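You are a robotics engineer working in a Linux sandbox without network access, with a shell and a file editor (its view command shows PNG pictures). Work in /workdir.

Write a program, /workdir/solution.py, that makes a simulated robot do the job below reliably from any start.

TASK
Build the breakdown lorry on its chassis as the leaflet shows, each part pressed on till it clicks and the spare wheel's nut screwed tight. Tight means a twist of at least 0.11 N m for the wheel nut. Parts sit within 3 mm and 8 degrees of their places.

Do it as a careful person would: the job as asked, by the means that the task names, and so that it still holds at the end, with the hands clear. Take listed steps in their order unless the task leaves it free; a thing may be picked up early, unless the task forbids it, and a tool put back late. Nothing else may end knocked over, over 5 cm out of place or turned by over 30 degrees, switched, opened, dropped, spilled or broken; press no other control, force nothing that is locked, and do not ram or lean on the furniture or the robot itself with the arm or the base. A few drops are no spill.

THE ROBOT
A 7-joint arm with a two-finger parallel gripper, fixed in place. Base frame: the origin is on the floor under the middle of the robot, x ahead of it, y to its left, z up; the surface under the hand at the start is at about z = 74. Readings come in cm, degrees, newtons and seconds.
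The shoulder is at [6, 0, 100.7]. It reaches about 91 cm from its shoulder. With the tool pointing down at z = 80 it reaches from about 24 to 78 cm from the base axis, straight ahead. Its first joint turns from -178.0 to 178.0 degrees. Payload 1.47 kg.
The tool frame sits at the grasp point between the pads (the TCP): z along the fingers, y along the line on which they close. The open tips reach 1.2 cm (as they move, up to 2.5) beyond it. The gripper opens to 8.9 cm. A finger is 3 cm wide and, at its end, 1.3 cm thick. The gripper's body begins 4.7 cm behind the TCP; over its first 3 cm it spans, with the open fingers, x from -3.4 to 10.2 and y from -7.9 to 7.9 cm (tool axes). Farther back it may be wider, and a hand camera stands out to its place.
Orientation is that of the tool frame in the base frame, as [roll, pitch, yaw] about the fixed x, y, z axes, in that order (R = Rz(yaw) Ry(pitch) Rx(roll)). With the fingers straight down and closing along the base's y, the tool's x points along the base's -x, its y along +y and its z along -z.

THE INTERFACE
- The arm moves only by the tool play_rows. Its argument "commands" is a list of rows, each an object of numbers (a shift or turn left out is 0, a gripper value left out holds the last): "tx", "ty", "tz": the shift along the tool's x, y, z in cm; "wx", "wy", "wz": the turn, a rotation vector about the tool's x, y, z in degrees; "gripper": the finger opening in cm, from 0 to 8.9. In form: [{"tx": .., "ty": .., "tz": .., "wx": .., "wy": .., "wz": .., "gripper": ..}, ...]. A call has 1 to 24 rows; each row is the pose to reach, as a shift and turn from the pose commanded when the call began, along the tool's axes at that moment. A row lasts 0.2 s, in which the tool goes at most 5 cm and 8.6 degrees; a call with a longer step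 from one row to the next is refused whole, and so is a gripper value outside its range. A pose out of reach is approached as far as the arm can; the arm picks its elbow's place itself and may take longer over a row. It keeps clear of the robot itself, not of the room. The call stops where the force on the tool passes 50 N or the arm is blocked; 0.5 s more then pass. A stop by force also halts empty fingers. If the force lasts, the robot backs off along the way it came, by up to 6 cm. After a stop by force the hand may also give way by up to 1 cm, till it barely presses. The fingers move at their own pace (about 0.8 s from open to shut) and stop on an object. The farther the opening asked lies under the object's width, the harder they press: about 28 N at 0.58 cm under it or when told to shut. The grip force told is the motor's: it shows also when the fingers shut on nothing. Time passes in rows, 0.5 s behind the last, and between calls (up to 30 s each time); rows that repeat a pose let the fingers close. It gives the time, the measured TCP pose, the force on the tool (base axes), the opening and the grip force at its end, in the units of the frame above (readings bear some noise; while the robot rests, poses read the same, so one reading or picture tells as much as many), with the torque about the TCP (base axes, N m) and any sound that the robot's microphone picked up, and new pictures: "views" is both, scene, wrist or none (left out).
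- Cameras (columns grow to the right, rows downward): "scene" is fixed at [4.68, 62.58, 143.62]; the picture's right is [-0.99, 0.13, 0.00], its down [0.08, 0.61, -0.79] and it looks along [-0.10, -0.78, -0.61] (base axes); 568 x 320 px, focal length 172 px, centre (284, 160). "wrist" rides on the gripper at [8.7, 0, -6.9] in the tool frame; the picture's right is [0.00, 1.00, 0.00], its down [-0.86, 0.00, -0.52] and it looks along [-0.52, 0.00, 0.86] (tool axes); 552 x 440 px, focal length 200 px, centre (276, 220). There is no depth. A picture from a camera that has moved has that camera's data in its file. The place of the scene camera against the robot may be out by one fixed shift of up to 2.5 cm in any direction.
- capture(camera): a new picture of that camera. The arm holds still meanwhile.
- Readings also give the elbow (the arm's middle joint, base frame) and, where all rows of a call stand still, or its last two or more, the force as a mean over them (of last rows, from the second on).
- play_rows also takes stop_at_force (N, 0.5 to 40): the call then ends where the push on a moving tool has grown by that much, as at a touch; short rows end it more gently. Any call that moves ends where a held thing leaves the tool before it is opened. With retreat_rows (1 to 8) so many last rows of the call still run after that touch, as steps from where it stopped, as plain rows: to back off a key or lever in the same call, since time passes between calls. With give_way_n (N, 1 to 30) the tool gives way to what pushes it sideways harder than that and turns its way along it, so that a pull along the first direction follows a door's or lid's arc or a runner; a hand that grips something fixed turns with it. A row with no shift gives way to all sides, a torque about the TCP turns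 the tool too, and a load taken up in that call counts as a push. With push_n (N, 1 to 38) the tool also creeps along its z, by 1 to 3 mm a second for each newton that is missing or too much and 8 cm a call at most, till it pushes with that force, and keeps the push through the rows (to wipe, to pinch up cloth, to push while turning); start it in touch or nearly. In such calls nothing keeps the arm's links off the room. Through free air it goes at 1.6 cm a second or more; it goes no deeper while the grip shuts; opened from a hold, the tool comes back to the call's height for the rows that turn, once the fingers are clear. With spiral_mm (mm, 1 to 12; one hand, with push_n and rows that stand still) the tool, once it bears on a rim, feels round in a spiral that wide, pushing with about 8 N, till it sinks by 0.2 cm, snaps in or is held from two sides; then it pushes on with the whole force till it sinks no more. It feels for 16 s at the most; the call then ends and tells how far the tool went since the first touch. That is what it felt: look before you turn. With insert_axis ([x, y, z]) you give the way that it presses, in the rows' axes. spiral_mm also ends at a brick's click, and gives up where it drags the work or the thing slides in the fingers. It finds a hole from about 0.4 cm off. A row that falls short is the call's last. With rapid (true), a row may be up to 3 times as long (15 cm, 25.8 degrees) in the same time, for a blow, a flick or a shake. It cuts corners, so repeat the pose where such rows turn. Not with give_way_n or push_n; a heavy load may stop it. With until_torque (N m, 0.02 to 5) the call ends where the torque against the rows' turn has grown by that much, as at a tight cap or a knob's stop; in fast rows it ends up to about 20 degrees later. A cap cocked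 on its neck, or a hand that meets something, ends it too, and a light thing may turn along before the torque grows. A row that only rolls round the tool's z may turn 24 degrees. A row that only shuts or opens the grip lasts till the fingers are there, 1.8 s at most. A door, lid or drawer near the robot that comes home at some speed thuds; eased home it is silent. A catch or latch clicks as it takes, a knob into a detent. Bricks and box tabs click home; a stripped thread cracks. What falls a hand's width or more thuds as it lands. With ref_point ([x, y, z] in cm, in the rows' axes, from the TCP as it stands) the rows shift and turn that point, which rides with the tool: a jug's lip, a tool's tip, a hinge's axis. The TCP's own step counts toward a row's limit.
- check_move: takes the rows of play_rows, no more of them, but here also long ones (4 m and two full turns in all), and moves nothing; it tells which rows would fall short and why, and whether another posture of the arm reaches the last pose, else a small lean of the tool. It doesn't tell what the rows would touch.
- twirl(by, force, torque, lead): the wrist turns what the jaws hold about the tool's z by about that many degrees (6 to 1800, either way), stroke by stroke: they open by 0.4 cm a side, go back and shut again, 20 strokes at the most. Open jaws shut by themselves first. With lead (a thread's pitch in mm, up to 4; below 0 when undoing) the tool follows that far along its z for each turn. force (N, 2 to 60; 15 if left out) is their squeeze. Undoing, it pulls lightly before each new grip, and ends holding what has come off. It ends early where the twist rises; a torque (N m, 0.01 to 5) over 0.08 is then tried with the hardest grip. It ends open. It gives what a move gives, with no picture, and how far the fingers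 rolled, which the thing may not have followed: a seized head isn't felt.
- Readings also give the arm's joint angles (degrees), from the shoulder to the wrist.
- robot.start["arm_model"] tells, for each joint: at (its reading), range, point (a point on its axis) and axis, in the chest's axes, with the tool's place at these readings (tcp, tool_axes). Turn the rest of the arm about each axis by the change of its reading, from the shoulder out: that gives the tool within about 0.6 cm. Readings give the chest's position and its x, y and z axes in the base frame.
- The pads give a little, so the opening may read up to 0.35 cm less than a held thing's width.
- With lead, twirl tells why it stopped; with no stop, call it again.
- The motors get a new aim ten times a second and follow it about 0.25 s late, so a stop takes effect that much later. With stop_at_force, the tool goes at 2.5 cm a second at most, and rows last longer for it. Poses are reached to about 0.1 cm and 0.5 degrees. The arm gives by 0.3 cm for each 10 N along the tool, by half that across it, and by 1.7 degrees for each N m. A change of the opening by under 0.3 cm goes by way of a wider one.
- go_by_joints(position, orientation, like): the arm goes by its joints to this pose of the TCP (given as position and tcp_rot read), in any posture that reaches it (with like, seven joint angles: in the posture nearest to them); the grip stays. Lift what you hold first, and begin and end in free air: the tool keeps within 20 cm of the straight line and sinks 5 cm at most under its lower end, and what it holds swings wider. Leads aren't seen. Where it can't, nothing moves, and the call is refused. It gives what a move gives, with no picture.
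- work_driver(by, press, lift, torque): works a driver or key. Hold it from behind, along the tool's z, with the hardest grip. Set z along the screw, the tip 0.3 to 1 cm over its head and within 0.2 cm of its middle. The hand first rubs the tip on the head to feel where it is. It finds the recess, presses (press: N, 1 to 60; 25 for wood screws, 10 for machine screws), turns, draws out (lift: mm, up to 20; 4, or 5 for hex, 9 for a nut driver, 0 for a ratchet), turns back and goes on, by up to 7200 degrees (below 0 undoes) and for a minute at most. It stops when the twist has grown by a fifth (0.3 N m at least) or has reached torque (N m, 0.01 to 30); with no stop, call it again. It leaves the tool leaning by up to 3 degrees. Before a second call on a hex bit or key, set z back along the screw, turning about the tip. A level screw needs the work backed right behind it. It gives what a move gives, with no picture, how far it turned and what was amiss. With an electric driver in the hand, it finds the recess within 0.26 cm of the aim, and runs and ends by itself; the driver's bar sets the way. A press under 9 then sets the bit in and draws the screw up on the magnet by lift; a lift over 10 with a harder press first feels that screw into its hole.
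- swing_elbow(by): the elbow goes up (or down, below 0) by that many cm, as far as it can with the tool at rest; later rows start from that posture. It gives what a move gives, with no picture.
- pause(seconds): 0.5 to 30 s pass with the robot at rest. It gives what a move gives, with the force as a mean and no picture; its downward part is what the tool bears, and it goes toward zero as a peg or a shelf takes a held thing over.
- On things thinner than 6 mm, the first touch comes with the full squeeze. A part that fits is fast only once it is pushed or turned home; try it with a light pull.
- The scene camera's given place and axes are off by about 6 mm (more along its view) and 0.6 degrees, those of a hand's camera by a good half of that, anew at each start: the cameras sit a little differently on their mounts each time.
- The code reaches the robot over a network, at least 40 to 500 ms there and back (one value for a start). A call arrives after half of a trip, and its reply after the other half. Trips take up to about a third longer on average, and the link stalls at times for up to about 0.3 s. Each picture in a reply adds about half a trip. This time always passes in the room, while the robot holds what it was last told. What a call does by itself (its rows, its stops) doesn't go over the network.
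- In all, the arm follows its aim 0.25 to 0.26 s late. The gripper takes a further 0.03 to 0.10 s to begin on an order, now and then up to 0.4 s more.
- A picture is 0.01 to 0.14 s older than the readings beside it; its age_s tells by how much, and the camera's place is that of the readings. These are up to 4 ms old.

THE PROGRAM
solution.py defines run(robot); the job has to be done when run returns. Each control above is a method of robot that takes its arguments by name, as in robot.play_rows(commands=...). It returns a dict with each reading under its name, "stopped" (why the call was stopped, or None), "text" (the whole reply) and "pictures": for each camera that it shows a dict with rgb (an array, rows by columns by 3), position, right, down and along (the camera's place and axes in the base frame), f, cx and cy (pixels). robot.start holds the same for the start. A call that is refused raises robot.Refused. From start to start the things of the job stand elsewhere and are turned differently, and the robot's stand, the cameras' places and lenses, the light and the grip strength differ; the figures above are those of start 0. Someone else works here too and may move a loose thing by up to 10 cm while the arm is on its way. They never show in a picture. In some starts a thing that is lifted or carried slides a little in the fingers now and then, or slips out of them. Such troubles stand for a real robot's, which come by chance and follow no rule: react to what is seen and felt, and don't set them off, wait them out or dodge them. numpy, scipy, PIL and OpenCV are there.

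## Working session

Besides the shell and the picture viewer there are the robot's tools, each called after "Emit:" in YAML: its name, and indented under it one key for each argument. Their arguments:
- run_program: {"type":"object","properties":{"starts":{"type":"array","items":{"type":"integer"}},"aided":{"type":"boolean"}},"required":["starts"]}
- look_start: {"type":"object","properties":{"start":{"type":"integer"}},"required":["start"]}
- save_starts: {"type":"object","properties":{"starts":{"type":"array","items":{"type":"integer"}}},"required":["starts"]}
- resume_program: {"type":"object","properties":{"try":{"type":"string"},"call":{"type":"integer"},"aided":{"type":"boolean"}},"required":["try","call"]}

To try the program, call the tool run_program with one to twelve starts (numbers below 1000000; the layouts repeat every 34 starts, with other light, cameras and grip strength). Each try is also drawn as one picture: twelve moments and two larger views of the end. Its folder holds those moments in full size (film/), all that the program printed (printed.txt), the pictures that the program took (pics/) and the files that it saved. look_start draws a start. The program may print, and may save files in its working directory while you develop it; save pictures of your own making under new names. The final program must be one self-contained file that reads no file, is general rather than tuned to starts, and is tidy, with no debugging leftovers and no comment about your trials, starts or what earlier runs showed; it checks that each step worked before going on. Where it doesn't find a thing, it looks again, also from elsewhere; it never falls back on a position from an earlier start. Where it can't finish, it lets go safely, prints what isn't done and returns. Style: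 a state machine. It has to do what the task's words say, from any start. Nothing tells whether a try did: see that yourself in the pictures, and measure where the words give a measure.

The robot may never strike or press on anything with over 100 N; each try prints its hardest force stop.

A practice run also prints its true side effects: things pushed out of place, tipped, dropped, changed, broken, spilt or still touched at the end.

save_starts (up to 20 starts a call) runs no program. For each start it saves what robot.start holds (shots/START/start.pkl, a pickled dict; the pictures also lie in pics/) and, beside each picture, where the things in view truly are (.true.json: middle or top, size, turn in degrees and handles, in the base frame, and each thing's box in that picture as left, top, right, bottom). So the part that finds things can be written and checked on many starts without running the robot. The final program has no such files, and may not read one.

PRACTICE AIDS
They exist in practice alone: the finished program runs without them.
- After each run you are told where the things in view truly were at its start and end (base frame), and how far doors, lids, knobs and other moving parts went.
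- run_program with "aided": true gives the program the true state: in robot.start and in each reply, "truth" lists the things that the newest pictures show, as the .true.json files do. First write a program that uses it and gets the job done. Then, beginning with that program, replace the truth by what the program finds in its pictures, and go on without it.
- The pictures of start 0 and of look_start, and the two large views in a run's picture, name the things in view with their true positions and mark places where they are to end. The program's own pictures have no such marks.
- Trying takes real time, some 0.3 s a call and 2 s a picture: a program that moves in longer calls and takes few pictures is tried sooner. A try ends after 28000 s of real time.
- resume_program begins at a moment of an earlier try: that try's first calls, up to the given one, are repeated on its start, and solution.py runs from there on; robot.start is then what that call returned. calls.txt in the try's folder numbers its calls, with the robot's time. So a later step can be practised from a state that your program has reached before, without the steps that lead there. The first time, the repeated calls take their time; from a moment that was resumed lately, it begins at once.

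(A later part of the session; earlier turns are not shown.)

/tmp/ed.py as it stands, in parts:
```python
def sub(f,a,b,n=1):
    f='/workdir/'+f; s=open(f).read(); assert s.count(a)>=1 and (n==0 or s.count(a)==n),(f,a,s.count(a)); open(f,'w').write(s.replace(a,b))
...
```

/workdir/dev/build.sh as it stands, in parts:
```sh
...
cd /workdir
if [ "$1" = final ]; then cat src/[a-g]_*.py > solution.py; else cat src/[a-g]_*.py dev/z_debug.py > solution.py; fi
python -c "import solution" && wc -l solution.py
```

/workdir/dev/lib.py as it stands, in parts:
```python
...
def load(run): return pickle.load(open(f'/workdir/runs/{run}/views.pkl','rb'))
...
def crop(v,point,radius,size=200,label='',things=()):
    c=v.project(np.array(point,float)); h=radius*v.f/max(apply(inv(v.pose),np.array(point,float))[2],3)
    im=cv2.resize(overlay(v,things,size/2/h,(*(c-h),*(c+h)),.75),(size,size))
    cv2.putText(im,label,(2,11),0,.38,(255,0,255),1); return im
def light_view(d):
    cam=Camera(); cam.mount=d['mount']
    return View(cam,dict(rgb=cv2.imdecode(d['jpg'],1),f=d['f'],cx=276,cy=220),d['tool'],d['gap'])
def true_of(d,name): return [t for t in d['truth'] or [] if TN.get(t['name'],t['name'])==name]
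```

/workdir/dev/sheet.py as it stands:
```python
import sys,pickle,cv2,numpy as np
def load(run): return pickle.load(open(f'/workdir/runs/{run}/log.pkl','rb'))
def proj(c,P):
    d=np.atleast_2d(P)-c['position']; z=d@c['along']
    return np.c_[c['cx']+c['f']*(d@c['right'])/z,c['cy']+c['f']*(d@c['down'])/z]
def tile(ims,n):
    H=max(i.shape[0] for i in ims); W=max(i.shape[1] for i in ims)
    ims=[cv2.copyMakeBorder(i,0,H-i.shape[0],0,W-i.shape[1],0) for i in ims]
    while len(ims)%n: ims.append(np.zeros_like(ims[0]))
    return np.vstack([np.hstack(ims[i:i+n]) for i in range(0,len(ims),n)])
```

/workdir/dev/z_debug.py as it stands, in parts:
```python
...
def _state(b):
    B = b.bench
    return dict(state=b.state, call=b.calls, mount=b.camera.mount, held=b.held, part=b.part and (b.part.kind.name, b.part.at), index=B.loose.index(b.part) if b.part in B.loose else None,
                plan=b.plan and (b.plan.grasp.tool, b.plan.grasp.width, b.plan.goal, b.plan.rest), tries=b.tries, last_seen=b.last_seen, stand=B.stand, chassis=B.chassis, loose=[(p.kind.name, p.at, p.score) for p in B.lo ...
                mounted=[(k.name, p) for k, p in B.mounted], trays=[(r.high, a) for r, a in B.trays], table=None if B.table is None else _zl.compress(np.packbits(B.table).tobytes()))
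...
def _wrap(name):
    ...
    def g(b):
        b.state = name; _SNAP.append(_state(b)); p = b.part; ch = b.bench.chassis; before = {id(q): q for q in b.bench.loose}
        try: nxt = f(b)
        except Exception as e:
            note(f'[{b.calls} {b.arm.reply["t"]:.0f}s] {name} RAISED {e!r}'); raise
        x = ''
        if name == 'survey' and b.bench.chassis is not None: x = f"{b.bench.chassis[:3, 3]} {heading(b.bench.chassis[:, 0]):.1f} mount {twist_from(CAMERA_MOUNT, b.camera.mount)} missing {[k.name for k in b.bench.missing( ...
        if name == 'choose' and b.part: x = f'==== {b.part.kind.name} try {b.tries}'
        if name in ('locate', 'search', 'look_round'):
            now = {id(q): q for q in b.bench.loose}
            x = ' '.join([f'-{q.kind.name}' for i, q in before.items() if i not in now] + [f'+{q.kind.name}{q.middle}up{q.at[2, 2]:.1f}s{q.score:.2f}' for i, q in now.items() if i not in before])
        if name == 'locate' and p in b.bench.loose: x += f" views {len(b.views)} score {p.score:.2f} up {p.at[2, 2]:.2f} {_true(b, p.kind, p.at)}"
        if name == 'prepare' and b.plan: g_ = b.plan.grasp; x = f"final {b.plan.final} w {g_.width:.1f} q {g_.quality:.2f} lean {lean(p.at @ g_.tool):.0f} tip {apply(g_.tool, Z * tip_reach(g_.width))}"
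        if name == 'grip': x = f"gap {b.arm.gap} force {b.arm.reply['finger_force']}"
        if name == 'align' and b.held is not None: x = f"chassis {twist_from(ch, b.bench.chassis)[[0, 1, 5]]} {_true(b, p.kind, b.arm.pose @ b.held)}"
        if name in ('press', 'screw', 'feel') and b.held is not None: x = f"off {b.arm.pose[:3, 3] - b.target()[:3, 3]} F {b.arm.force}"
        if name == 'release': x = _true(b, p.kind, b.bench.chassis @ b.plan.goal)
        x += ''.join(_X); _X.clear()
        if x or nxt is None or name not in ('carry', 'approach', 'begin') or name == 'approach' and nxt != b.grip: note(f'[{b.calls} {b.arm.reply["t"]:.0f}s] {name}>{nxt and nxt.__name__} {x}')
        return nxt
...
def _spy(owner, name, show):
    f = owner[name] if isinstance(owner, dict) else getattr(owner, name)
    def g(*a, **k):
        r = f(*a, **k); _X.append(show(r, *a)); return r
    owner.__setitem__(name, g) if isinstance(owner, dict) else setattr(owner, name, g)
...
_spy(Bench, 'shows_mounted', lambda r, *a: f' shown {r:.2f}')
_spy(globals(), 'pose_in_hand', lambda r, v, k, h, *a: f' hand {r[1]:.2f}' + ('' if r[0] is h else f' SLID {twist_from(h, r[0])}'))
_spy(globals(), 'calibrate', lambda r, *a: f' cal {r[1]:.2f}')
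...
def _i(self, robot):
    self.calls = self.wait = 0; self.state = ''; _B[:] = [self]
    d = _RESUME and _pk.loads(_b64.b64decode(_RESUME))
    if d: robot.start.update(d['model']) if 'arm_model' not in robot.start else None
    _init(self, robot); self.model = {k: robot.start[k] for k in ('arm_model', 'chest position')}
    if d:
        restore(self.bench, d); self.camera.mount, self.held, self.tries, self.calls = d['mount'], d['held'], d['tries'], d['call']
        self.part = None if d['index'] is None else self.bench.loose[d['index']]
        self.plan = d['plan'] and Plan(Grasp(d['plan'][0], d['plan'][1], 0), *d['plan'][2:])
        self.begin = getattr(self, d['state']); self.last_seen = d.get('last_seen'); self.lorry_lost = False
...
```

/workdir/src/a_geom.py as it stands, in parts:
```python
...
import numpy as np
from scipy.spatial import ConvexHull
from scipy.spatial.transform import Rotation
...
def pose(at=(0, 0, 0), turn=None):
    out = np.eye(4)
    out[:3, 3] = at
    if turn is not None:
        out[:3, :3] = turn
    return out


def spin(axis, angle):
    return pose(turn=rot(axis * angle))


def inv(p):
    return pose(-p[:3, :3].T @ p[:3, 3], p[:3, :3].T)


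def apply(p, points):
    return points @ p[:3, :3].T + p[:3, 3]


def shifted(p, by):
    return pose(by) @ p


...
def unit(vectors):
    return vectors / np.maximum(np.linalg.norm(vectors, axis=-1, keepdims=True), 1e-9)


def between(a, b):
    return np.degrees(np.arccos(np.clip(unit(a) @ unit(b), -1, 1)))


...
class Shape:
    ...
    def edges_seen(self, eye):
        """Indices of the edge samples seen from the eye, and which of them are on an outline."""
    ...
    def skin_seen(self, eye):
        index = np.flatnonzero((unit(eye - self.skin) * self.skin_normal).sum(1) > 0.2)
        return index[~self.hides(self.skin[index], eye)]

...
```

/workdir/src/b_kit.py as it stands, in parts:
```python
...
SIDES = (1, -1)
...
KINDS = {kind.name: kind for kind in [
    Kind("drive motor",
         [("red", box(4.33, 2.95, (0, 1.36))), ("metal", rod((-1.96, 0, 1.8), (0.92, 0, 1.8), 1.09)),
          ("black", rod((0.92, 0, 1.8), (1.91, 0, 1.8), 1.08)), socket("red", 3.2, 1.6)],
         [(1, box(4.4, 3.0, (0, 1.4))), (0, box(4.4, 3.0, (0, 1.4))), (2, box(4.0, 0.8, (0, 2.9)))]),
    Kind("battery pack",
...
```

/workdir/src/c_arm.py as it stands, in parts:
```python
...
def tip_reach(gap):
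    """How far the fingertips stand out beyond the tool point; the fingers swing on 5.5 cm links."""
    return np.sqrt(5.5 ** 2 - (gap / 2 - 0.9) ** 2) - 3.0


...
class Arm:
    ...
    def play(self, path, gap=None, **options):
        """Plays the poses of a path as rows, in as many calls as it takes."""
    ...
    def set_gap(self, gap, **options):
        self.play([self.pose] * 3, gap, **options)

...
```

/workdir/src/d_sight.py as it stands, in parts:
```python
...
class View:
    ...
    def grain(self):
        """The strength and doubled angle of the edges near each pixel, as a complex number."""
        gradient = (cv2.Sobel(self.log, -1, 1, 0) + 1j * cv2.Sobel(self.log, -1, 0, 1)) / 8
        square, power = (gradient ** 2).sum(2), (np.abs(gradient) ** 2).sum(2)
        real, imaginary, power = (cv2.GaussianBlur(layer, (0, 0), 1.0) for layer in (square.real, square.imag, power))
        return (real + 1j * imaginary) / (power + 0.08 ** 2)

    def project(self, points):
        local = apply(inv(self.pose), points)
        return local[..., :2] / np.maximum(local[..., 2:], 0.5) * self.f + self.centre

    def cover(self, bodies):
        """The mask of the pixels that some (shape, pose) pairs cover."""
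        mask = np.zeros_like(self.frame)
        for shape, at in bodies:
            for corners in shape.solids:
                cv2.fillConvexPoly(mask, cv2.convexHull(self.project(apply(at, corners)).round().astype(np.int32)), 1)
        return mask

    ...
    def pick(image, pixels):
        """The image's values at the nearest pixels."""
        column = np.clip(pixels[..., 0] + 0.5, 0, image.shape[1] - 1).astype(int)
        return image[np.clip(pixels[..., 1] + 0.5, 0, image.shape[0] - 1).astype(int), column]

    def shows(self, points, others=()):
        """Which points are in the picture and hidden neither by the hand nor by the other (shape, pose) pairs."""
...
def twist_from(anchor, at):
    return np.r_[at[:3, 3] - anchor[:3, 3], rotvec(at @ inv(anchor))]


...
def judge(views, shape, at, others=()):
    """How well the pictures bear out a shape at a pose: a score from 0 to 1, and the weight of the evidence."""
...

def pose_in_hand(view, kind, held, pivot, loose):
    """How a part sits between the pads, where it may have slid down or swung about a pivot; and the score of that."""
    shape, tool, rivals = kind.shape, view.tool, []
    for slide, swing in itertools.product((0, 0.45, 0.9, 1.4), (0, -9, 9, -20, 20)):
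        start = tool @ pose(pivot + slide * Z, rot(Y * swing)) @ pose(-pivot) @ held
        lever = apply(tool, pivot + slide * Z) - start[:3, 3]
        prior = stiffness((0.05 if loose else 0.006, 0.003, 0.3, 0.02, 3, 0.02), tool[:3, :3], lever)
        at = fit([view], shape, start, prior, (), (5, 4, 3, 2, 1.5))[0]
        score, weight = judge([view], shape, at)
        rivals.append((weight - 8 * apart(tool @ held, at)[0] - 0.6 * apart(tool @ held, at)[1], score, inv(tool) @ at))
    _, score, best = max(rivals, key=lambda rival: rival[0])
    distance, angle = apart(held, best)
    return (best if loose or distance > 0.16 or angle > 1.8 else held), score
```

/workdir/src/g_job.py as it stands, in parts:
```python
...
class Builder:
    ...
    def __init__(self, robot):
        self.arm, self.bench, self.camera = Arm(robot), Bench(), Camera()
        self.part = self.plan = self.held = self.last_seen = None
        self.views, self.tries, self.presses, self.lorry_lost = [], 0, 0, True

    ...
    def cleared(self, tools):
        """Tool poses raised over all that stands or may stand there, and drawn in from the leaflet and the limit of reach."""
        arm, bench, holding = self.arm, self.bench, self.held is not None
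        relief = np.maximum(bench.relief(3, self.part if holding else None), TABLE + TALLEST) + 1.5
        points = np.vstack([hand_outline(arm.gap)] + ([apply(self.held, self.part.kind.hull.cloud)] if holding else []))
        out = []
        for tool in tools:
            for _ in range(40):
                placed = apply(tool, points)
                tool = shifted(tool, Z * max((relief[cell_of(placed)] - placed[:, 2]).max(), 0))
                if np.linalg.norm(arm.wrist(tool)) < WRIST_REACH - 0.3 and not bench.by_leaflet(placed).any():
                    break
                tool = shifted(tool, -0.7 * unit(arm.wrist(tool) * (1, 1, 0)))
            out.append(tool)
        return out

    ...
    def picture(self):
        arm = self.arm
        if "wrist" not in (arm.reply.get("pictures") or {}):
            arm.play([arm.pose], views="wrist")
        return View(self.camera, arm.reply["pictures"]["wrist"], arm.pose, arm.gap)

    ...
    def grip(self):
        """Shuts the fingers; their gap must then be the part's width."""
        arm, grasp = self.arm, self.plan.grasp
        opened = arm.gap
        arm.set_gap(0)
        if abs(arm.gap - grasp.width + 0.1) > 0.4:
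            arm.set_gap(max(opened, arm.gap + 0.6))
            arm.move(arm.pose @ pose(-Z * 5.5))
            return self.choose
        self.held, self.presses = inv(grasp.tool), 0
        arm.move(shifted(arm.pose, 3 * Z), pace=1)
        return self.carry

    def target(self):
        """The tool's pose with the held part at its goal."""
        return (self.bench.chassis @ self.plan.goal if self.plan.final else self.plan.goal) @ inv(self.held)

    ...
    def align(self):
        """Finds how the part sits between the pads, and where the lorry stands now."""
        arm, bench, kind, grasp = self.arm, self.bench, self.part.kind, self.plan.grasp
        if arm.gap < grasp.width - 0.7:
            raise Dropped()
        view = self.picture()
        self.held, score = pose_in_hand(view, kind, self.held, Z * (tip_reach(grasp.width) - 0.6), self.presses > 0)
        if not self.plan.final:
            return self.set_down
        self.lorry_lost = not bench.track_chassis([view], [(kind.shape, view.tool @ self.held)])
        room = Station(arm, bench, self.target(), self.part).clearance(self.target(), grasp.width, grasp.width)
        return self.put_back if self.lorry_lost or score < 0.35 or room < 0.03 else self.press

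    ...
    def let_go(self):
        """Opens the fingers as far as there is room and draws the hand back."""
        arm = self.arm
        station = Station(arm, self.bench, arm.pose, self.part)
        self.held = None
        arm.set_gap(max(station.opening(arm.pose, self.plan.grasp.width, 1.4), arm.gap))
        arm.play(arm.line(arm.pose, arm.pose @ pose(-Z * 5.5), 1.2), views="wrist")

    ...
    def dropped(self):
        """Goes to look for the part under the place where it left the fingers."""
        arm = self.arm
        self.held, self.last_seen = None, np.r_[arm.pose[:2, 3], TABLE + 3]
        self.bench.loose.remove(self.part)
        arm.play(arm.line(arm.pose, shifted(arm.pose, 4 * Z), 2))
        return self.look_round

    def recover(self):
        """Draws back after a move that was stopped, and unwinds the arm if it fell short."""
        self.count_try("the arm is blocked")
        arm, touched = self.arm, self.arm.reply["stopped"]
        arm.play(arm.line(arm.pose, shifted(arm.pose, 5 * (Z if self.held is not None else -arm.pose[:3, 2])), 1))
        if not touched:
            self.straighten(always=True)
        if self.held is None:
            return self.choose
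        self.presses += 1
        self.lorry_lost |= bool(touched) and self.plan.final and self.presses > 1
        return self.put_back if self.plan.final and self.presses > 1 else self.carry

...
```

```bash
cd /workdir/dev && cat > t_handshow.py <<'E'
from lib import *
ims=[]
for a in sys.argv[1:]:
    run,c=a.split(':'); d=[d for d in load(run if '_' in run else '011_start'+run) if d['call']==int(c) and d['state']=='align'][0]
    v=light_view(d); k=KINDS[d['part'][0]]
    h,s=pose_in_hand(v,k,d['held'],Z*(tip_reach(d['plan'][1])-.6),False)
    c=apply(v.tool@d['held'],k.shape.middle); r=k.shape.radius*1.15+.3
    ims.append(np.vstack([crop(v,c,r,260,a)]+[crop(v,c,r,260,'%.2f %.0f'%judge([v],k.shape,v.tool@x),[(k.shape,v.tool@x)]) for x in (d['held'],h)]))
cv2.imwrite('/tmp/o.png',np.hstack(ims))
E
python t_handshow.py 0:80 0:133 14:24 14:42 14:95 0:270
```

```text
(no output)
```

View /tmp/o.png

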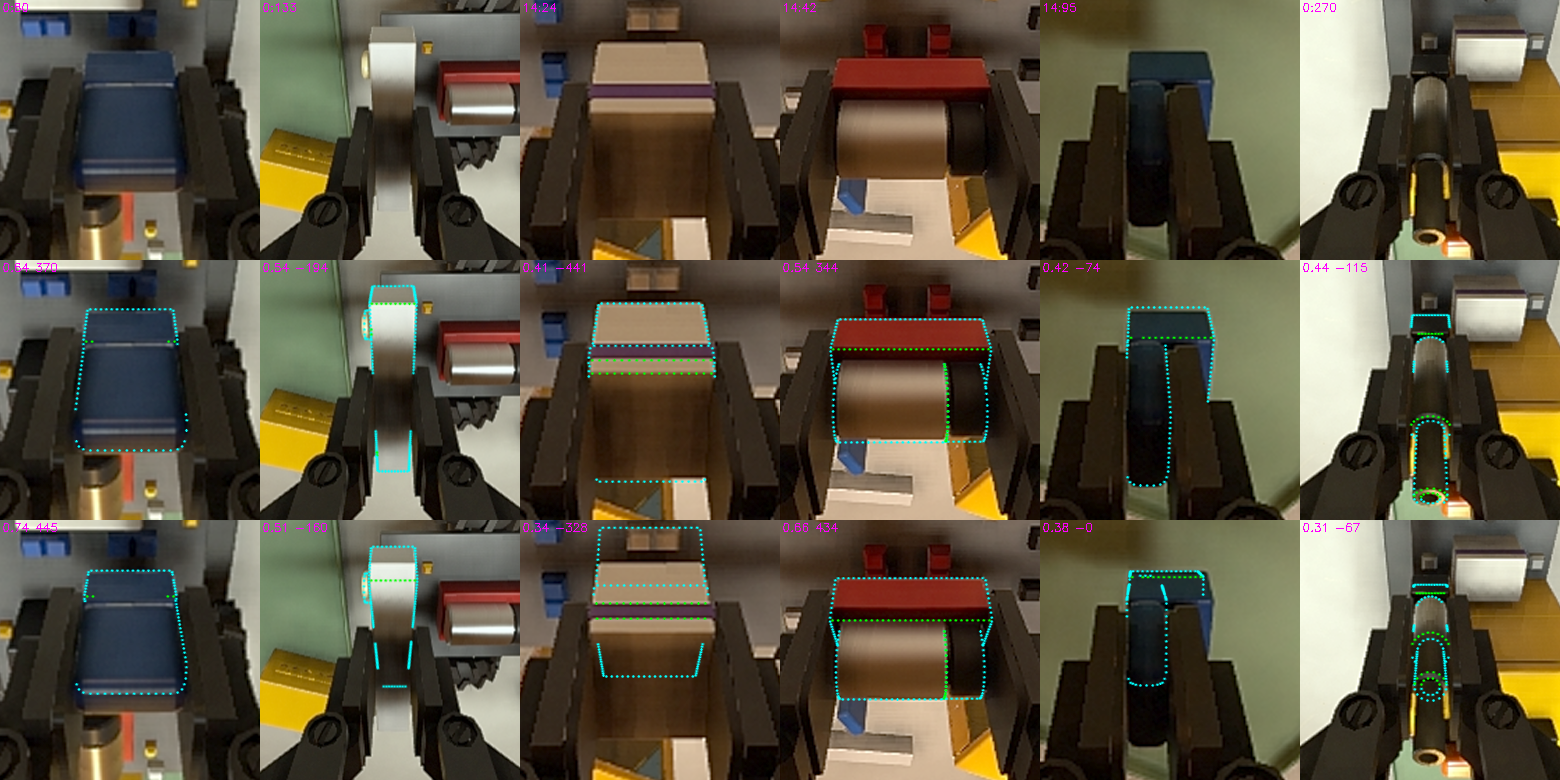

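```bash
cd /workdir && python - <<'E'
import sys; sys.path.insert(0,'/tmp')
from ed import *
between('src/d_sight.py','def pose_in_hand(',None,'''class Hold:
    """How a part sits between the pads: its pose in the tool frame, and its edges as they looked when it was gripped."""

    def __init__(self, view, shape, held):
        self.first = self.pose = held
        self.pivot = Z * (tip_reach(view.gap) - 0.6)
        at = view.tool @ held
        eye = apply(inv(at), view.eye)
        surface = apply(at, np.vstack([shape.skin[shape.skin_seen(eye)], shape.edge[shape.edges_seen(eye)[0]]]))
        mask = cv2.dilate(view.cover([(shape, at)]), np.ones((3, 3))) & view.frame & (np.abs(view.grain) > 0.3)
        pixels = np.argwhere(mask)[:, ::-1]
        depth = apply(inv(view.pose), surface[KDTree(view.project(surface)).query(pixels)[1]])[:, 2:]
        points = apply(view.pose, np.c_[(pixels - view.centre) / view.f, np.ones(len(pixels))] * depth)
        beside = [view.shows(points + s * 0.1 * view.tool[:3, 1]) for s in SIDES]
        chosen = np.flatnonzero(beside[0] & beside[1])
        chosen = chosen[::len(chosen) // 900 + 1]
        self.points, self.grain = apply(inv(view.tool), points[chosen]), view.pick(view.grain, pixels[chosen])

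    def update(self, view):
        """Follows the part if it has slid down or swung between the pads. Returns how well it is recognised."""
        down = unit(-view.tool[2, :3] * (1, 0, 1))
        slides = np.array([a * down + b * X for a in np.arange(-0.3, 1.6, 0.06) for b in (0, -0.15, 0.15, -0.3, 0.3)])
        motions, matches = [], []
        for swing in np.arange(-25, 26):
            turn = pose(self.pivot) @ spin(Y, swing) @ pose(-self.pivot)
            pixels = view.project(apply(view.tool, apply(turn, self.points) + slides[:, None]))
            match = (view.pick(view.grain, pixels) @ self.grain.conj()).real / ((np.abs(self.grain) ** 2).sum() + 1)
            cost = 0.004 * abs(swing) + 0.05 * np.linalg.norm(slides, axis=1) + 0.25 * np.abs(np.cross(slides, down)[:, 1])
            motions.append(shifted(turn, slides[(match - cost).argmax()]))
            matches.append((match - cost).max())
        now = view.pick(view.grain, view.project(apply(view.tool @ self.pose @ inv(self.first), self.points)))
        unmoved = (now @ self.grain.conj()).real / ((np.abs(self.grain) ** 2).sum() + 1)
        if max(matches) > unmoved + 0.04:
            self.pose = motions[np.argmax(matches)] @ self.first
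        return max(*matches, unmoved)
''')
sub('src/a_geom.py','import ConvexHull','import ConvexHull, KDTree')
g='src/g_job.py'
sub(g,'self.part = self.plan = self.held = self.last_seen = None','self.part = self.plan = self.hold = self.last_seen = None')
sub(g,'self.held is not None','self.hold is not None',0)
sub(g,'self.held is None','self.hold is None',0)
sub(g,'apply(self.held, self.part','apply(self.hold.pose, self.part')
sub(g,'''        arm.set_gap(0)
        if abs''','''        arm.set_gap(0, views="wrist")
        if abs''')
sub(g,'self.held, self.presses = inv(grasp.tool), 0','self.hold, self.presses = Hold(self.picture(), self.part.kind.shape, inv(grasp.tool)), 0')
sub(g,'@ inv(self.held)','@ inv(self.hold.pose)')
sub(g,'''        self.held, score = pose_in_hand(view, kind, self.held, Z * (tip_reach(grasp.width) - 0.6), self.presses > 0)
''','''        recognised = self.hold.update(view) > 0.2
''')
sub(g,'view.tool @ self.held)','view.tool @ self.hold.pose)')
sub(g,'self.lorry_lost or score < 0.35 or room','self.lorry_lost or not recognised or room')
sub(g,'self.held = None','self.hold = None')
sub(g,'self.held, self.last_seen','self.hold, self.last_seen')
sub('src/c_arm.py','self.play([self.pose] * 3, gap, **options)','self.play([self.pose] * 4, gap, **options)')
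z='dev/z_debug.py'
sub(z,'held=b.held,','held=b.hold and b.hold.pose, hold=b.hold and dict(b.hold.__dict__),')
sub(z,'b.held is not None','b.hold is not None',0)
sub(z,'b.arm.pose @ b.held','b.arm.pose @ b.hold.pose')
sub(z,"self.camera.mount, self.held, self.tries, self.calls = d['mount'], d['held'], d['tries'], d['call']","self.camera.mount, self.tries, self.calls = d['mount'], d['tries'], d['call']\n        if d.get('hold'): self.hold = Hold.__new__(Hold); self.hold.__dict__ = d['hold']")
sub(z,"""_spy(globals(), 'pose_in_hand', lambda r, v, k, h, *a: f' hand {r[1]:.2f}' + ('' if r[0] is h else f' SLID {twist_from(h, r[0])}'))""","""_spy(Hold, 'update', lambda r, h, v: f' hand {r:.2f} n{len(h.points)}' + ('' if h.pose is h.first else f' SLID {twist_from(h.first, h.pose)[[0, 2, 4]]}'))""")
E
grep -n "self.held" src/*.py; sh dev/build.sh; cd dev; cat > t_hand.py <<'E'
# cross-run pairs: first picture from another run with the same grasp
from lib import *
D=[(r,d) for r in ('0','12','14','19','22','25') for d in load('011_start'+r) if d['state']=='align']
for (ra,a) in D:
    for (rb,b) in D:
        if a is b or a['part'][0]!=b['part'][0] or np.abs(a['held']-b['held']).max()>.03: continue
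        if not((rb,b['call']) in (('19',60),('19',115),('25',44),('25',248)) or ra=='0' and rb in ('12','14') or ra==rb and 0<b['call']-a['call']<5): continue
        k=KINDS[a['part'][0]]; h=Hold(light_view(a),k.shape,a['held']); v=light_view(b); t0=time.time(); s=h.update(v)
        t=min(true_of(b,k.name),key=lambda t:np.linalg.norm(t['centre']-v.tool[:3,3]))
        print(ra,a['call'],rb,b['call'],k.name,len(h.points),'%.2f'%s,twist_from(h.first,h.pose)[[0,2,4]],apply(v.tool@h.first,k.shape.middle)-t['centre'],apply(v.tool@h.pose,k.shape.middle)-t['centre'],t['tilt'],'%.1fs'%(time.time()-t0))
E
python t_hand.py
```

```text
2023 solution.py
0 26 12 23 battery pack 878 0.97 [0. 0. 0.] [0.   0.03 0.05] [0.   0.03 0.05] 0 1.1s
0 26 14 24 battery pack 878 0.92 [0. 0. 0.] [ 0.04 -0.02 -0.02] [ 0.04 -0.02 -0.02] 0 0.9s
0 45 14 42 drive motor 734 0.92 [-0.    0.18  0.  ] [0.04 0.01 0.1 ] [ 0.04  0.01 -0.08] 0 0.8s
0 80 12 78 seat 812 0.80 [0. 0. 0.] [0.05 0.03 0.01] [0.05 0.03 0.01] 0 0.9s
0 80 14 77 seat 812 0.90 [-0.03  0.06 -1.  ] [-0.03 -0.08  0.14] [-0.03 -0.08  0.08] 1 0.9s
0 96 14 120 seat 746 0.87 [0. 0. 0.] [ 0.1  -0.05  0.07] [ 0.1  -0.05  0.07] 0 0.8s
0 96 19 115 seat 746 0.89 [0.06 0.25 1.  ] [-0.07 -0.06  0.28] [-0.04 -0.06  0.03] 0 0.8s
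0 114 12 111 cab 882 0.94 [0. 0. 0.] [0.02 0.02 0.08] [0.02 0.02 0.08] 0 1.0s
0 133 12 133 bumper 745 0.89 [0. 0. 0.] [-0.06 -0.05 -0.01] [-0.06 -0.05 -0.01] 1 0.8s
0 193 12 206 bonnet 777 0.64 [-0.53 -0.33 -8.  ] [ 0.03 -0.   -0.57] [ 0.03  0.27 -0.26] 180 0.8s
0 193 12 209 bonnet 777 0.65 [-0.29 -0.32 -6.  ] [ 0.05 -0.01 -0.56] [ 0.05  0.08 -0.25] 180 0.9s
0 193 12 213 bonnet 777 0.28 [-0.29 -0.32 -6.  ] [-0.02  0.08 -0.52] [-0.07 -0.   -0.21] 180 0.8s
0 193 12 233 bonnet 777 0.62 [ -0.48  -0.34 -10.  ] [-0.01 -0.1  -0.51] [-0.01  0.05 -0.19] 180 0.8s
0 193 12 237 bonnet 777 0.27 [-0.29 -0.32 -6.  ] [ 0.    0.11 -0.57] [-0.04  0.03 -0.26] 180 0.8s
0 193 12 257 bonnet 777 0.71 [-0.3  -0.24  0.  ] [ 0.05  0.12 -0.48] [ 0.05  0.42 -0.24] 180 0.9s
0 193 12 261 bonnet 777 0.37 [-0.25 -0.3   1.  ] [-0.14 -0.13 -0.55] [-0.28 -0.37 -0.25] 180 0.8s
0 193 25 248 bonnet 777 0.70 [0. 0. 0.] [ 0.07 -0.03  0.2 ] [ 0.07 -0.03  0.2 ] 3 0.8s
12 206 12 209 bonnet 899 0.97 [0. 0. 0.] [ 0.05 -0.01 -0.56] [ 0.05 -0.01 -0.56] 180 0.9s
12 206 25 248 bonnet 899 0.22 [0. 0. 0.] [ 0.07 -0.03  0.2 ] [ 0.07 -0.03  0.2 ] 3 1.1s
12 209 12 213 bonnet 814 0.45 [0. 0. 0.] [-0.02  0.08 -0.52] [-0.02  0.08 -0.52] 180 0.9s
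12 209 25 248 bonnet 814 0.20 [0. 0. 0.] [ 0.07 -0.03  0.2 ] [ 0.07 -0.03  0.2 ] 3 1.1s
12 213 25 248 bonnet 900 0.05 [0. 0. 0.] [ 0.07 -0.03  0.2 ] [ 0.07 -0.03  0.2 ] 3 1.1s
12 233 12 237 bonnet 830 0.51 [0. 0. 0.] [ 0.    0.11 -0.57] [ 0.    0.11 -0.57] 180 1.2s
12 233 25 248 bonnet 830 0.17 [0. 0. 0.] [ 0.07 -0.03  0.2 ] [ 0.07 -0.03  0.2 ] 3 0.7s
12 237 25 248 bonnet 897 0.03 [0. 0. 0.] [ 0.07 -0.03  0.2 ] [ 0.07 -0.03  0.2 ] 3 1.0s
12 257 12 261 bonnet 885 0.45 [0. 0. 0.] [-0.14 -0.13 -0.55] [-0.14 -0.13 -0.55] 180 0.9s
12 257 25 248 bonnet 885 0.22 [0. 0. 0.] [ 0.07 -0.03  0.2 ] [ 0.07 -0.03  0.2 ] 3 0.9s
12 261 25 248 bonnet 879 0.04 [0. 0. 0.] [ 0.07 -0.03  0.2 ] [ 0.07 -0.03  0.2 ] 3 0.8s
14 120 19 115 seat 769 0.92 [0.06 0.25 1.  ] [-0.07 -0.06  0.28] [-0.04 -0.06  0.03] 0 0.8s
14 150 14 153 cab 823 0.94 [0. 0. 0.] [ 0.07  0.42 -0.19] [ 0.07  0.42 -0.19] 80 0.9s
14 153 14 157 cab 820 0.90 [ 0.32 -0.19  3.  ] [-0.33  0.07 -0.31] [-0.21  0.08 -0.13] 79 0.8s
14 170 14 174 cab 891 0.95 [0. 0. 0.] [-0.54  0.02 -0.21] [-0.54  0.02 -0.21] 81 0.8s
14 190 14 194 cab 830 0.76 [-0.74 -0.29 -7.  ] [-0.28  0.03 -0.46] [-0.56  0.01 -0.2 ] 87 0.9s
22 98 19 115 seat 734 0.97 [0.13 0.13 2.  ] [-0.07 -0.06  0.28] [-0.01 -0.06  0.15] 0 0.8s
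25 99 19 115 seat 751 0.94 [0.13 0.19 2.  ] [-0.07 -0.06  0.28] [-0.01 -0.06  0.09] 0 0.8s
```

Emit:
run_program:
  starts: [0,12,14,19,22,25,28,33]
  aided: true

```text
start 0: the program ran to its end; ended at 1300 s after 363 calls; force stops 0; side effects: none; picture: runs/012_start0/film.png
truly, at the start (base frame, cm): spare wheel middle [47.9, -8.3, 75.0], turned 97.0 degrees; drive motor middle [60.0, 31.8, 75.8], turned -87.0 degrees; lorry bonnet middle [49.4, 16.1, 76.3], turned -110.0 degrees; front bumper middle [40.8, 28.4, 74.8], turned -170.0 degrees; dashboard middle [51.1, 6.6, 75.9], turned -113.0 degrees; lorry seat middle [52.8, 44.5, 76.0], turned -98.0 degrees; lorry seat middle [38.6, -5.5, 76.0], turned 1.0 degrees; lorry cab middle [63.6, 17.8, 78.1], turned -88.0 degrees; battery pack middle [40.5, 8.5, 75.3], turned 19.0 degrees; exhaust stack middle [48.0, -29.5, 78.3], turned -89.0 degrees; exhaust stack middle [48.0, -35.5, 78.3], turned -90.0 degrees; crane post middle [64.4, -56.3, 76.3], turned 176.0 degrees; crane jib middle [37.1, -35.9, 77.9], turned 113.0 degrees; light bar middle [38.2, -43.8, 74.9], turned -157.0 degrees; wheel nut middle [37.7, -10.6, 74.7], turned 63.0 degrees; crane parts tray middle [57.0, -38.0, 74.6], turned -90.0 degrees
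truly, at the end (base frame, cm): spare wheel middle [62.0, -14.1, 81.6], turned 99.0 degrees; lorry bonnet middle [62.0, 3.0, 82.5], turned -90.0 degrees; front bumper middle [62.0, 7.7, 81.4], turned -90.0 degrees; lorry cab middle [62.0, -3.7, 84.3], turned -90.0 degrees; battery pack middle [62.0, -8.3, 81.9], turned 90.0 degrees; exhaust stack middle [65.0, -8.0, 84.5], turned -90.0 degrees; exhaust stack middle [59.0, -8.0, 84.5], turned -89.0 degrees; crane post middle [62.0, -20.3, 82.9], turned 91.0 degrees; crane jib middle [62.0, -21.7, 88.5], turned -90.0 degrees; light bar middle [62.0, -2.9, 88.4], turned -89.0 degrees; wheel nut middle [62.0, -14.1, 83.4], turned 62.0 degrees; lorry chassis middle [62.0, -7.0, 78.9], turned -90.0 degrees; lorry leaflet middle [92.8, -3.4, 87.3], turned -90.0 degrees; crane parts tray middle [57.0, -38.0, 74.6], turned -90.0 degrees; cab parts tray middle [57.0, 24.0, 74.6], turned -90.0 degrees
The lorry is built.
mounted 15 pics 129 real 1819s waiting 1272s

start 12: the program ran to its end; ended at 1373 s after 402 calls; force stops 0; side effects: none; picture: runs/012_start12/film.png
truly, at the start (base frame, cm): spare wheel middle [40.7, -23.6, 75.0], turned 159.0 degrees; drive motor middle [50.6, 26.9, 75.8], turned 105.0 degrees; lorry bonnet middle [66.3, 40.5, 76.3], turned -90.0 degrees; front bumper middle [35.5, 42.7, 74.8], turned -69.0 degrees; dashboard middle [31.1, 26.8, 75.9], turned -172.0 degrees; lorry seat middle [46.3, 10.2, 76.0], turned 98.0 degrees; lorry seat middle [49.8, -4.8, 76.0], turned -130.0 degrees; lorry cab middle [63.6, 27.8, 78.1], turned -88.0 degrees; battery pack middle [37.7, 9.5, 75.3], turned -84.0 degrees; exhaust stack middle [48.0, -19.5, 78.3], turned -89.0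 degrees; exhaust stack middle [48.0, -25.5, 78.3], turned -90.0 degrees; crane post middle [35.9, -31.2, 76.3], turned -98.0 degrees; crane jib middle [62.9, -45.6, 77.9], turned 77.0 degrees; light bar middle [45.5, -12.4, 74.8], turned -72.0 degrees; wheel nut middle [46.1, -44.3, 74.7], turned 97.0 degrees; lorry chassis middle [62.0, 3.0, 78.9], turned -90.0 degrees
truly, at the end (base frame, cm): spare wheel middle [61.8, -4.2, 81.6], turned -111.0 degrees; lorry bonnet middle [62.0, 12.9, 82.5], turned -90.0 degrees; front bumper middle [62.0, 17.7, 81.4], turned -90.0 degrees; lorry cab middle [61.9, 6.2, 84.3], turned -90.0 degrees; battery pack middle [61.9, 1.6, 81.9], turned -91.0 degrees; exhaust stack middle [58.9, 1.9, 84.5], turned -88.0 degrees; exhaust stack middle [64.9, 1.9, 84.5], turned -93.0 degrees; crane post middle [61.8, -10.4, 82.9], turned -90.0 degrees; crane jib middle [61.8, -11.7, 88.5], turned -90.0 degrees; light bar middle [61.9, 7.0, 88.4], turned 90.0 degrees; wheel nut middle [61.8, -4.2, 83.4], turned 110.0 degrees; lorry chassis middle [61.9, 2.9, 78.9], turned -90.0 degrees; lorry leaflet middle [93.3, 6.7, 87.3], turned -88.0 degrees; crane parts tray middle [57.0, -28.0, 74.6], turned -90.0 degrees; cab parts tray middle [57.0, 34.0, 74.6], turned -90.0 degrees
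Held up in locate: the arm fell short.
Held up in locate: the arm fell short.
The lorry is built.
mounted 15 pics 136 real 1970s waiting 1399s

start 14: the program ran to its end; ended at 1153 s after 363 calls; force stops 0; side effects: none; picture: runs/012_start14/film.png
truly, at the start (base frame, cm): spare wheel middle [35.9, -31.0, 75.0], turned -138.0 degrees; drive motor middle [55.0, 41.8, 75.8], turned -87.0 degrees; lorry bonnet middle [61.3, 40.5, 76.3], turned -90.0 degrees; front bumper middle [35.0, 17.1, 74.8], turned -7.0 degrees; dashboard middle [34.0, 42.0, 75.9], turned 52.0 degrees; lorry seat middle [43.0, 16.0, 76.0], turned 117.0 degrees; lorry seat middle [28.6, 27.7, 76.0], turned 146.0 degrees; lorry cab middle [43.6, 5.4, 77.7], turned 149.0 degrees; battery pack middle [38.7, -6.9, 75.3], turned 64.0 degrees; exhaust stack middle [43.0, -19.5, 78.3], turned -89.0 degrees; exhaust stack middle [43.0, -25.5, 78.3], turned -90.0 degrees; crane post middle [32.6, -22.7, 76.3], turned 38.0 degrees; crane jib middle [63.3, -37.9, 78.3], turned -2.0 degrees; light bar middle [32.6, -11.8, 74.9], turned 44.0 degrees; wheel nut middle [61.2, -46.7, 74.7], turned -37.0 degrees; lorry chassis middle [57.0, 3.0, 78.9], turned -90.0 degrees
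truly, at the end (base frame, cm): spare wheel middle [57.0, -4.2, 81.6], turned -62.0 degrees; lorry bonnet middle [56.9, 13.0, 82.5], turned -90.0 degrees; front bumper middle [56.9, 17.7, 81.4], turned -90.0 degrees; lorry seat middle [55.5, 4.9, 82.6], turned -90.0 degrees; lorry cab middle [56.9, 6.3, 84.3], turned -90.0 degrees; battery pack middle [56.9, 1.7, 81.9], turned 90.0 degrees; exhaust stack middle [53.9, 2.0, 84.5], turned -88.0 degrees; exhaust stack middle [59.9, 2.0, 84.5], turned -90.0 degrees; crane post middle [57.0, -10.3, 82.9], turned 90.0 degrees; crane jib middle [57.0, -11.7, 88.5], turned -90.0 degrees; light bar middle [56.9, 7.1, 88.4], turned 90.0 degrees; wheel nut middle [56.9, -4.1, 83.4], turned -5.0 degrees; lorry chassis middle [56.9, 3.0, 78.9], turned -90.0 degrees; lorry leaflet middle [88.8, 9.6, 87.3], turned -90.0 degrees; crane parts tray middle [52.0, -28.0, 74.6], turned -90.0 degrees; cab parts tray middle [52.0, 34.0, 74.6], turned -90.0 degrees
The lorry is built.
mounted 15 pics 113 real 1658s waiting 1192s

start 19: the program ran to its end; ended at 1175 s after 371 calls; force stops 0; side effects: none; picture: runs/012_start19/film.png
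truly, at the start (base frame, cm): spare wheel middle [49.5, -3.4, 75.0], turned -1.0 degrees; drive motor middle [60.0, 46.8, 75.8], turned -87.0 degrees; lorry bonnet middle [66.3, 45.5, 76.3], turned -90.0 degrees; front bumper middle [38.2, 25.3, 74.8], turned -121.0 degrees; dashboard middle [41.8, 42.9, 74.8], turned 175.0 degrees; lorry seat middle [62.2, 60.3, 76.0], turned -93.0 degrees; lorry seat middle [51.1, 34.4, 76.4], turned 88.0 degrees; lorry cab middle [63.6, 32.8, 78.1], turned -88.0 degrees; battery pack middle [38.3, 39.9, 75.3], turned 2.0 degrees; exhaust stack middle [48.0, -14.5, 78.3], turned -89.0 degrees; exhaust stack middle [48.0, -20.5, 78.3], turned -90.0 degrees; crane post middle [42.0, -2.7, 76.3], turned 100.0 degrees; crane jib middle [34.9, -29.6, 77.9], turned 163.0 degrees; light bar middle [66.0, -16.2, 75.3], turned 0.0 degrees; wheel nut middle [41.2, -24.3, 74.7], turned 87.0 degrees; lorry chassis middle [62.0, 8.0, 78.9], turned -90.0 degrees
truly, at the end (base frame, cm): spare wheel middle [61.9, 0.9, 81.6], turned -74.0 degrees; lorry bonnet middle [62.0, 18.0, 82.5], turned -90.0 degrees; front bumper middle [62.0, 22.7, 81.4], turned -90.0 degrees; lorry seat middle [60.5, 9.9, 82.6], turned -91.0 degrees; lorry cab middle [62.0, 11.3, 84.3], turned -90.0 degrees; battery pack middle [62.0, 6.7, 81.9], turned 90.0 degrees; exhaust stack middle [59.0, 7.0, 84.5], turned -87.0 degrees; exhaust stack middle [65.0, 7.0, 84.5], turned -94.0 degrees; crane post middle [61.9, -5.3, 82.9], turned 90.0 degrees; crane jib middle [61.9, -6.7, 88.5], turned -90.0 degrees; light bar middle [62.0, 12.1, 88.4], turned 90.0 degrees; wheel nut middle [61.9, 0.9, 83.4], turned 54.0 degrees; lorry chassis middle [62.0, 8.0, 78.9],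 turned -90.0 degrees; lorry leaflet middle [93.7, 11.5, 87.3], turned -87.0 degrees; crane parts tray middle [57.0, -23.0, 74.6], turned -90.0 degrees; cab parts tray middle [57.0, 39.0, 74.6], turned -90.0 degrees
Held up in locate: the arm fell short.
The lorry is built.
mounted 15 pics 115 real 1669s waiting 1200s

start 22: the program ran to its end; ended at 1356 s after 338 calls; force stops 0; side effects: none; picture: runs/012_start22/film.png
truly, at the start (base frame, cm): spare wheel middle [51.8, -17.0, 75.4], turned -87.0 degrees; drive motor middle [33.3, 43.9, 75.4], turned -99.0 degrees; lorry bonnet middle [61.3, 45.5, 76.3], turned -90.0 degrees; front bumper middle [40.2, 54.6, 74.8], turned 91.0 degrees; dashboard middle [31.1, 23.8, 75.9], turned -89.0 degrees; lorry seat middle [33.2, 30.8, 76.0], turned -117.0 degrees; lorry seat middle [39.9, -1.9, 76.0], turned 114.0 degrees; lorry cab middle [40.6, 8.2, 77.7], turned 77.0 degrees; battery pack middle [36.0, 16.8, 75.3], turned 10.0 degrees; exhaust stack middle [43.0, -14.5, 78.3], turned -89.0 degrees; exhaust stack middle [43.0, -20.5, 78.3], turned -90.0 degrees; crane post middle [34.2, -26.4, 76.3], turned -12.0 degrees; crane jib middle [57.8, -38.5, 77.9], turned 154.0 degrees; light bar middle [70.2, -31.7, 74.9], turned -27.0 degrees; wheel nut middle [32.6, -13.5, 74.7], turned -46.0 degrees; lorry chassis middle [57.0, 8.0, 78.9], turned -90.0 degrees
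truly, at the end (base frame, cm): spare wheel middle [56.9, 0.9, 81.6], turned -98.0 degrees; lorry bonnet middle [57.0, 18.0, 82.5], turned -90.0 degrees; front bumper middle [57.0, 22.7, 81.4], turned -90.0 degrees; lorry cab middle [57.0, 11.3, 84.3], turned -90.0 degrees; battery pack middle [57.0, 6.7, 81.9], turned -90.0 degrees; exhaust stack middle [60.0, 7.0, 84.5], turned -84.0 degrees; exhaust stack middle [54.0, 7.0, 84.5], turned -90.0 degrees; crane post middle [57.0, -5.3, 82.9], turned -90.0 degrees; crane jib middle [57.0, -6.7, 88.5], turned -90.0 degrees; light bar middle [57.0, 12.1, 88.4], turned -90.0 degrees; wheel nut middle [57.0, 0.9, 83.4], turned -26.0 degrees; lorry chassis middle [57.0, 8.0, 78.9], turned -90.0 degrees; lorry leaflet middle [89.3, 16.0, 87.3], turned -90.0 degrees; crane parts tray middle [52.0, -23.0, 74.6], turned -90.0 degrees; cab parts tray middle [52.0, 39.0, 74.6], turned -90.0 degrees
The lorry is built.
mounted 15 pics 121 real 1918s waiting 1352s

start 25: the program ran to its end; ended at 1144 s after 338 calls; force stops 0; side effects: none; picture: runs/012_start25/film.png
truly, at the start (base frame, cm): spare wheel middle [40.8, -14.4, 75.0], turned -158.0 degrees; drive motor middle [42.1, 36.5, 75.8], turned -164.0 degrees; lorry bonnet middle [61.3, 35.5, 76.3], turned -90.0 degrees; front bumper middle [33.5, 32.9, 74.8], turned 144.0 degrees; dashboard middle [33.4, 19.4, 75.9], turned 140.0 degrees; lorry seat middle [42.7, 22.7, 76.4], turned -84.0 degrees; lorry seat middle [45.5, 2.2, 76.0], turned -128.0 degrees; lorry cab middle [58.6, 22.8, 78.1], turned -88.0 degrees; battery pack middle [46.2, 12.8, 75.3], turned 79.0 degrees; exhaust stack middle [43.0, -24.5, 78.3], turned -89.0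 degrees; exhaust stack middle [43.0, -30.5, 78.3], turned -90.0 degrees; crane post middle [35.4, -36.7, 76.3], turned -138.0 degrees; crane jib middle [60.3, -38.9, 78.3], turned -88.0 degrees; light bar middle [61.0, -26.2, 75.3], turned 0.0 degrees; wheel nut middle [64.4, -49.3, 74.7], turned 33.0 degrees; lorry chassis middle [57.0, -2.0, 78.9], turned -90.0 degrees
truly, at the end (base frame, cm): spare wheel middle [56.8, -9.2, 81.6], turned 155.0 degrees; lorry bonnet middle [57.0, 7.9, 82.5], turned -90.0 degrees; front bumper middle [57.0, 12.7, 81.4], turned -91.0 degrees; lorry cab middle [56.9, 1.2, 84.3], turned -91.0 degrees; battery pack middle [56.9, -3.4, 81.9], turned 90.0 degrees; exhaust stack middle [59.9, -3.1, 84.5], turned -89.0 degrees; exhaust stack middle [53.9, -3.0, 84.5], turned -88.0 degrees; crane post middle [56.8, -15.4, 82.9], turned -91.0 degrees; crane jib middle [56.8, -16.7, 88.5], turned -91.0 degrees; light bar middle [56.9, 2.0, 88.4], turned 89.0 degrees; wheel nut middle [56.8, -9.2, 83.4], turned 60.0 degrees; lorry chassis middle [56.9, -2.1, 78.9], turned -90.0 degrees; lorry leaflet middle [88.2, -0.3, 87.3], turned -91.0 degrees; crane parts tray middle [52.0, -33.0, 74.6], turned -90.0 degrees; cab parts tray middle [52.0, 29.0, 74.6], turned -90.0 degrees
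The lorry is built.
mounted 15 pics 111 real 1640s waiting 1199s

start 28: the program ran to its end; ended at 1362 s after 368 calls; force stops 0; side effects: none; picture: runs/012_start28/film.png
truly, at the start (base frame, cm): spare wheel middle [40.9, -27.3, 75.0], turned -93.0 degrees; drive motor middle [48.8, 10.0, 75.8], turned -147.0 degrees; lorry bonnet middle [66.3, 25.5, 76.3], turned -90.0 degrees; front bumper middle [46.9, 26.0, 75.2], turned 175.0 degrees; dashboard middle [40.0, -0.6, 75.9], turned -45.0 degrees; lorry seat middle [52.4, 1.7, 76.0], turned -107.0 degrees; lorry seat middle [38.8, 17.7, 76.0], turned 108.0 degrees; lorry cab middle [45.5, -13.8, 77.7], turned -33.0 degrees; battery pack middle [49.0, 15.9, 75.7], turned 98.0 degrees; exhaust stack middle [48.0, -34.5, 78.3], turned -89.0 degrees; exhaust stack middle [48.0, -40.5, 78.3], turned -90.0 degrees; crane post middle [72.2, -53.6, 76.3], turned 74.0 degrees; crane jib middle [37.0, -51.0, 77.9], turned -24.0 degrees; light bar middle [61.3, -52.6, 75.3], turned 80.0 degrees; wheel nut middle [38.5, -33.7, 74.7], turned -19.0 degrees; lorry chassis middle [62.0, -12.0, 78.9], turned -90.0 degrees
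truly, at the end (base frame, cm): spare wheel middle [62.1, -19.1, 81.6], turned -89.0 degrees; lorry bonnet middle [62.0, -2.0, 82.5], turned -90.0 degrees; front bumper middle [62.0, 2.7, 81.4], turned -90.0 degrees; dashboard middle [62.0, -7.3, 82.5], turned -90.0 degrees; lorry cab middle [62.0, -8.7, 84.3], turned -90.0 degrees; battery pack middle [62.0, -13.3, 81.9], turned 90.0 degrees; exhaust stack middle [65.0, -13.0, 84.5], turned -83.0 degrees; exhaust stack middle [59.0, -13.0, 84.5], turned -82.0 degrees; crane post middle [62.0, -25.3, 82.9], turned 90.0 degrees; crane jib middle [62.0, -26.6, 88.5], turned -90.0 degrees; light bar middle [62.0, -7.9, 88.4], turned 90.0 degrees; wheel nut middle [62.0, -19.1, 83.4], turned 2.0 degrees; lorry chassis middle [62.0, -12.0, 78.9], turned -90.0 degrees; lorry leaflet middle [93.2, -8.3, 87.3], turned -88.0 degrees; crane parts tray middle [57.0, -43.0, 74.6], turned -90.0 degrees; cab parts tray middle [57.0, 19.0, 74.6], turned -90.0 degrees
Held up in grip: the arm fell short.
Held up in locate: the arm fell short.
Held up in locate: the arm fell short.
The lorry is built.
mounted 15 pics 118 real 1884s waiting 1353s

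start 33: the program ran to its end; ended at 1122 s after 238 calls; force stops 0; side effects: none; picture: runs/012_start33/film.png
truly, at the start (base frame, cm): spare wheel middle [31.5, -12.5, 75.0], turned -143.0 degrees; drive motor middle [28.0, 16.3, 75.4], turned 63.0 degrees; lorry bonnet middle [61.3, 40.5, 76.3], turned -90.0 degrees; front bumper middle [46.6, 5.0, 74.8], turned -177.0 degrees; dashboard middle [33.2, 41.5, 75.9], turned 53.0 degrees; lorry seat middle [41.2, 13.7, 76.0], turned -113.0 degrees; lorry seat middle [41.7, 42.0, 76.4], turned 110.0 degrees; lorry cab middle [58.6, 27.8, 78.1], turned -88.0 degrees; battery pack middle [39.1, -5.4, 75.3], turned -24.0 degrees; exhaust stack middle [43.0, -19.5, 78.3], turned -89.0 degrees; exhaust stack middle [43.0, -25.5, 78.3], turned -90.0 degrees; crane post middle [35.6, -36.6, 76.3], turned -122.0 degrees; crane jib middle [60.3, -37.2, 78.3], turned 179.0 degrees; light bar middle [61.8, -41.6, 74.9], turned 97.0 degrees; wheel nut middle [40.4, -43.0, 74.7], turned -95.0 degrees; crane parts tray middle [52.0, -28.0, 74.6], turned -90.0 degrees
truly, at the end (base frame, cm): spare wheel middle [31.5, -12.5, 75.0], turned -143.0 degrees; drive motor middle [57.0, 13.0, 82.1], turned -90.0 degrees; lorry bonnet middle [61.3, 40.5, 76.3], turned -90.0 degrees; front bumper middle [46.6, 5.0, 74.8], turned -177.0 degrees; dashboard middle [57.0, 7.7, 82.5], turned -90.0 degrees; lorry seat middle [55.5, 4.9, 82.6], turned -90.0 degrees; lorry seat middle [58.4, 4.9, 82.6], turned -90.0 degrees; lorry cab middle [57.0, 6.3, 84.3], turned -90.0 degrees; battery pack middle [57.0, 1.7, 81.9], turned -90.0 degrees; exhaust stack middle [43.0, -19.5, 78.3], turned -89.0 degrees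; exhaust stack middle [43.0, -25.5, 78.3], turned -90.0 degrees; crane post middle [35.6, -36.6, 76.3], turned -122.0 degrees; crane jib middle [60.3, -37.2, 78.3], turned 179.0 degrees; light bar middle [61.8, -41.6, 74.9], turned 97.0 degrees; wheel nut middle [40.4, -43.0, 74.7], turned -95.0 degrees; lorry chassis middle [57.0, 3.0, 78.9], turned -90.0 degrees
Giving up: the bumper could not be mounted.
Not done: bumper, bonnet, spare wheel, wheel nut, light bar, exhaust stack, exhaust stack, crane post, crane jib.
mounted 6 pics 111 real 1598s waiting 950s
```

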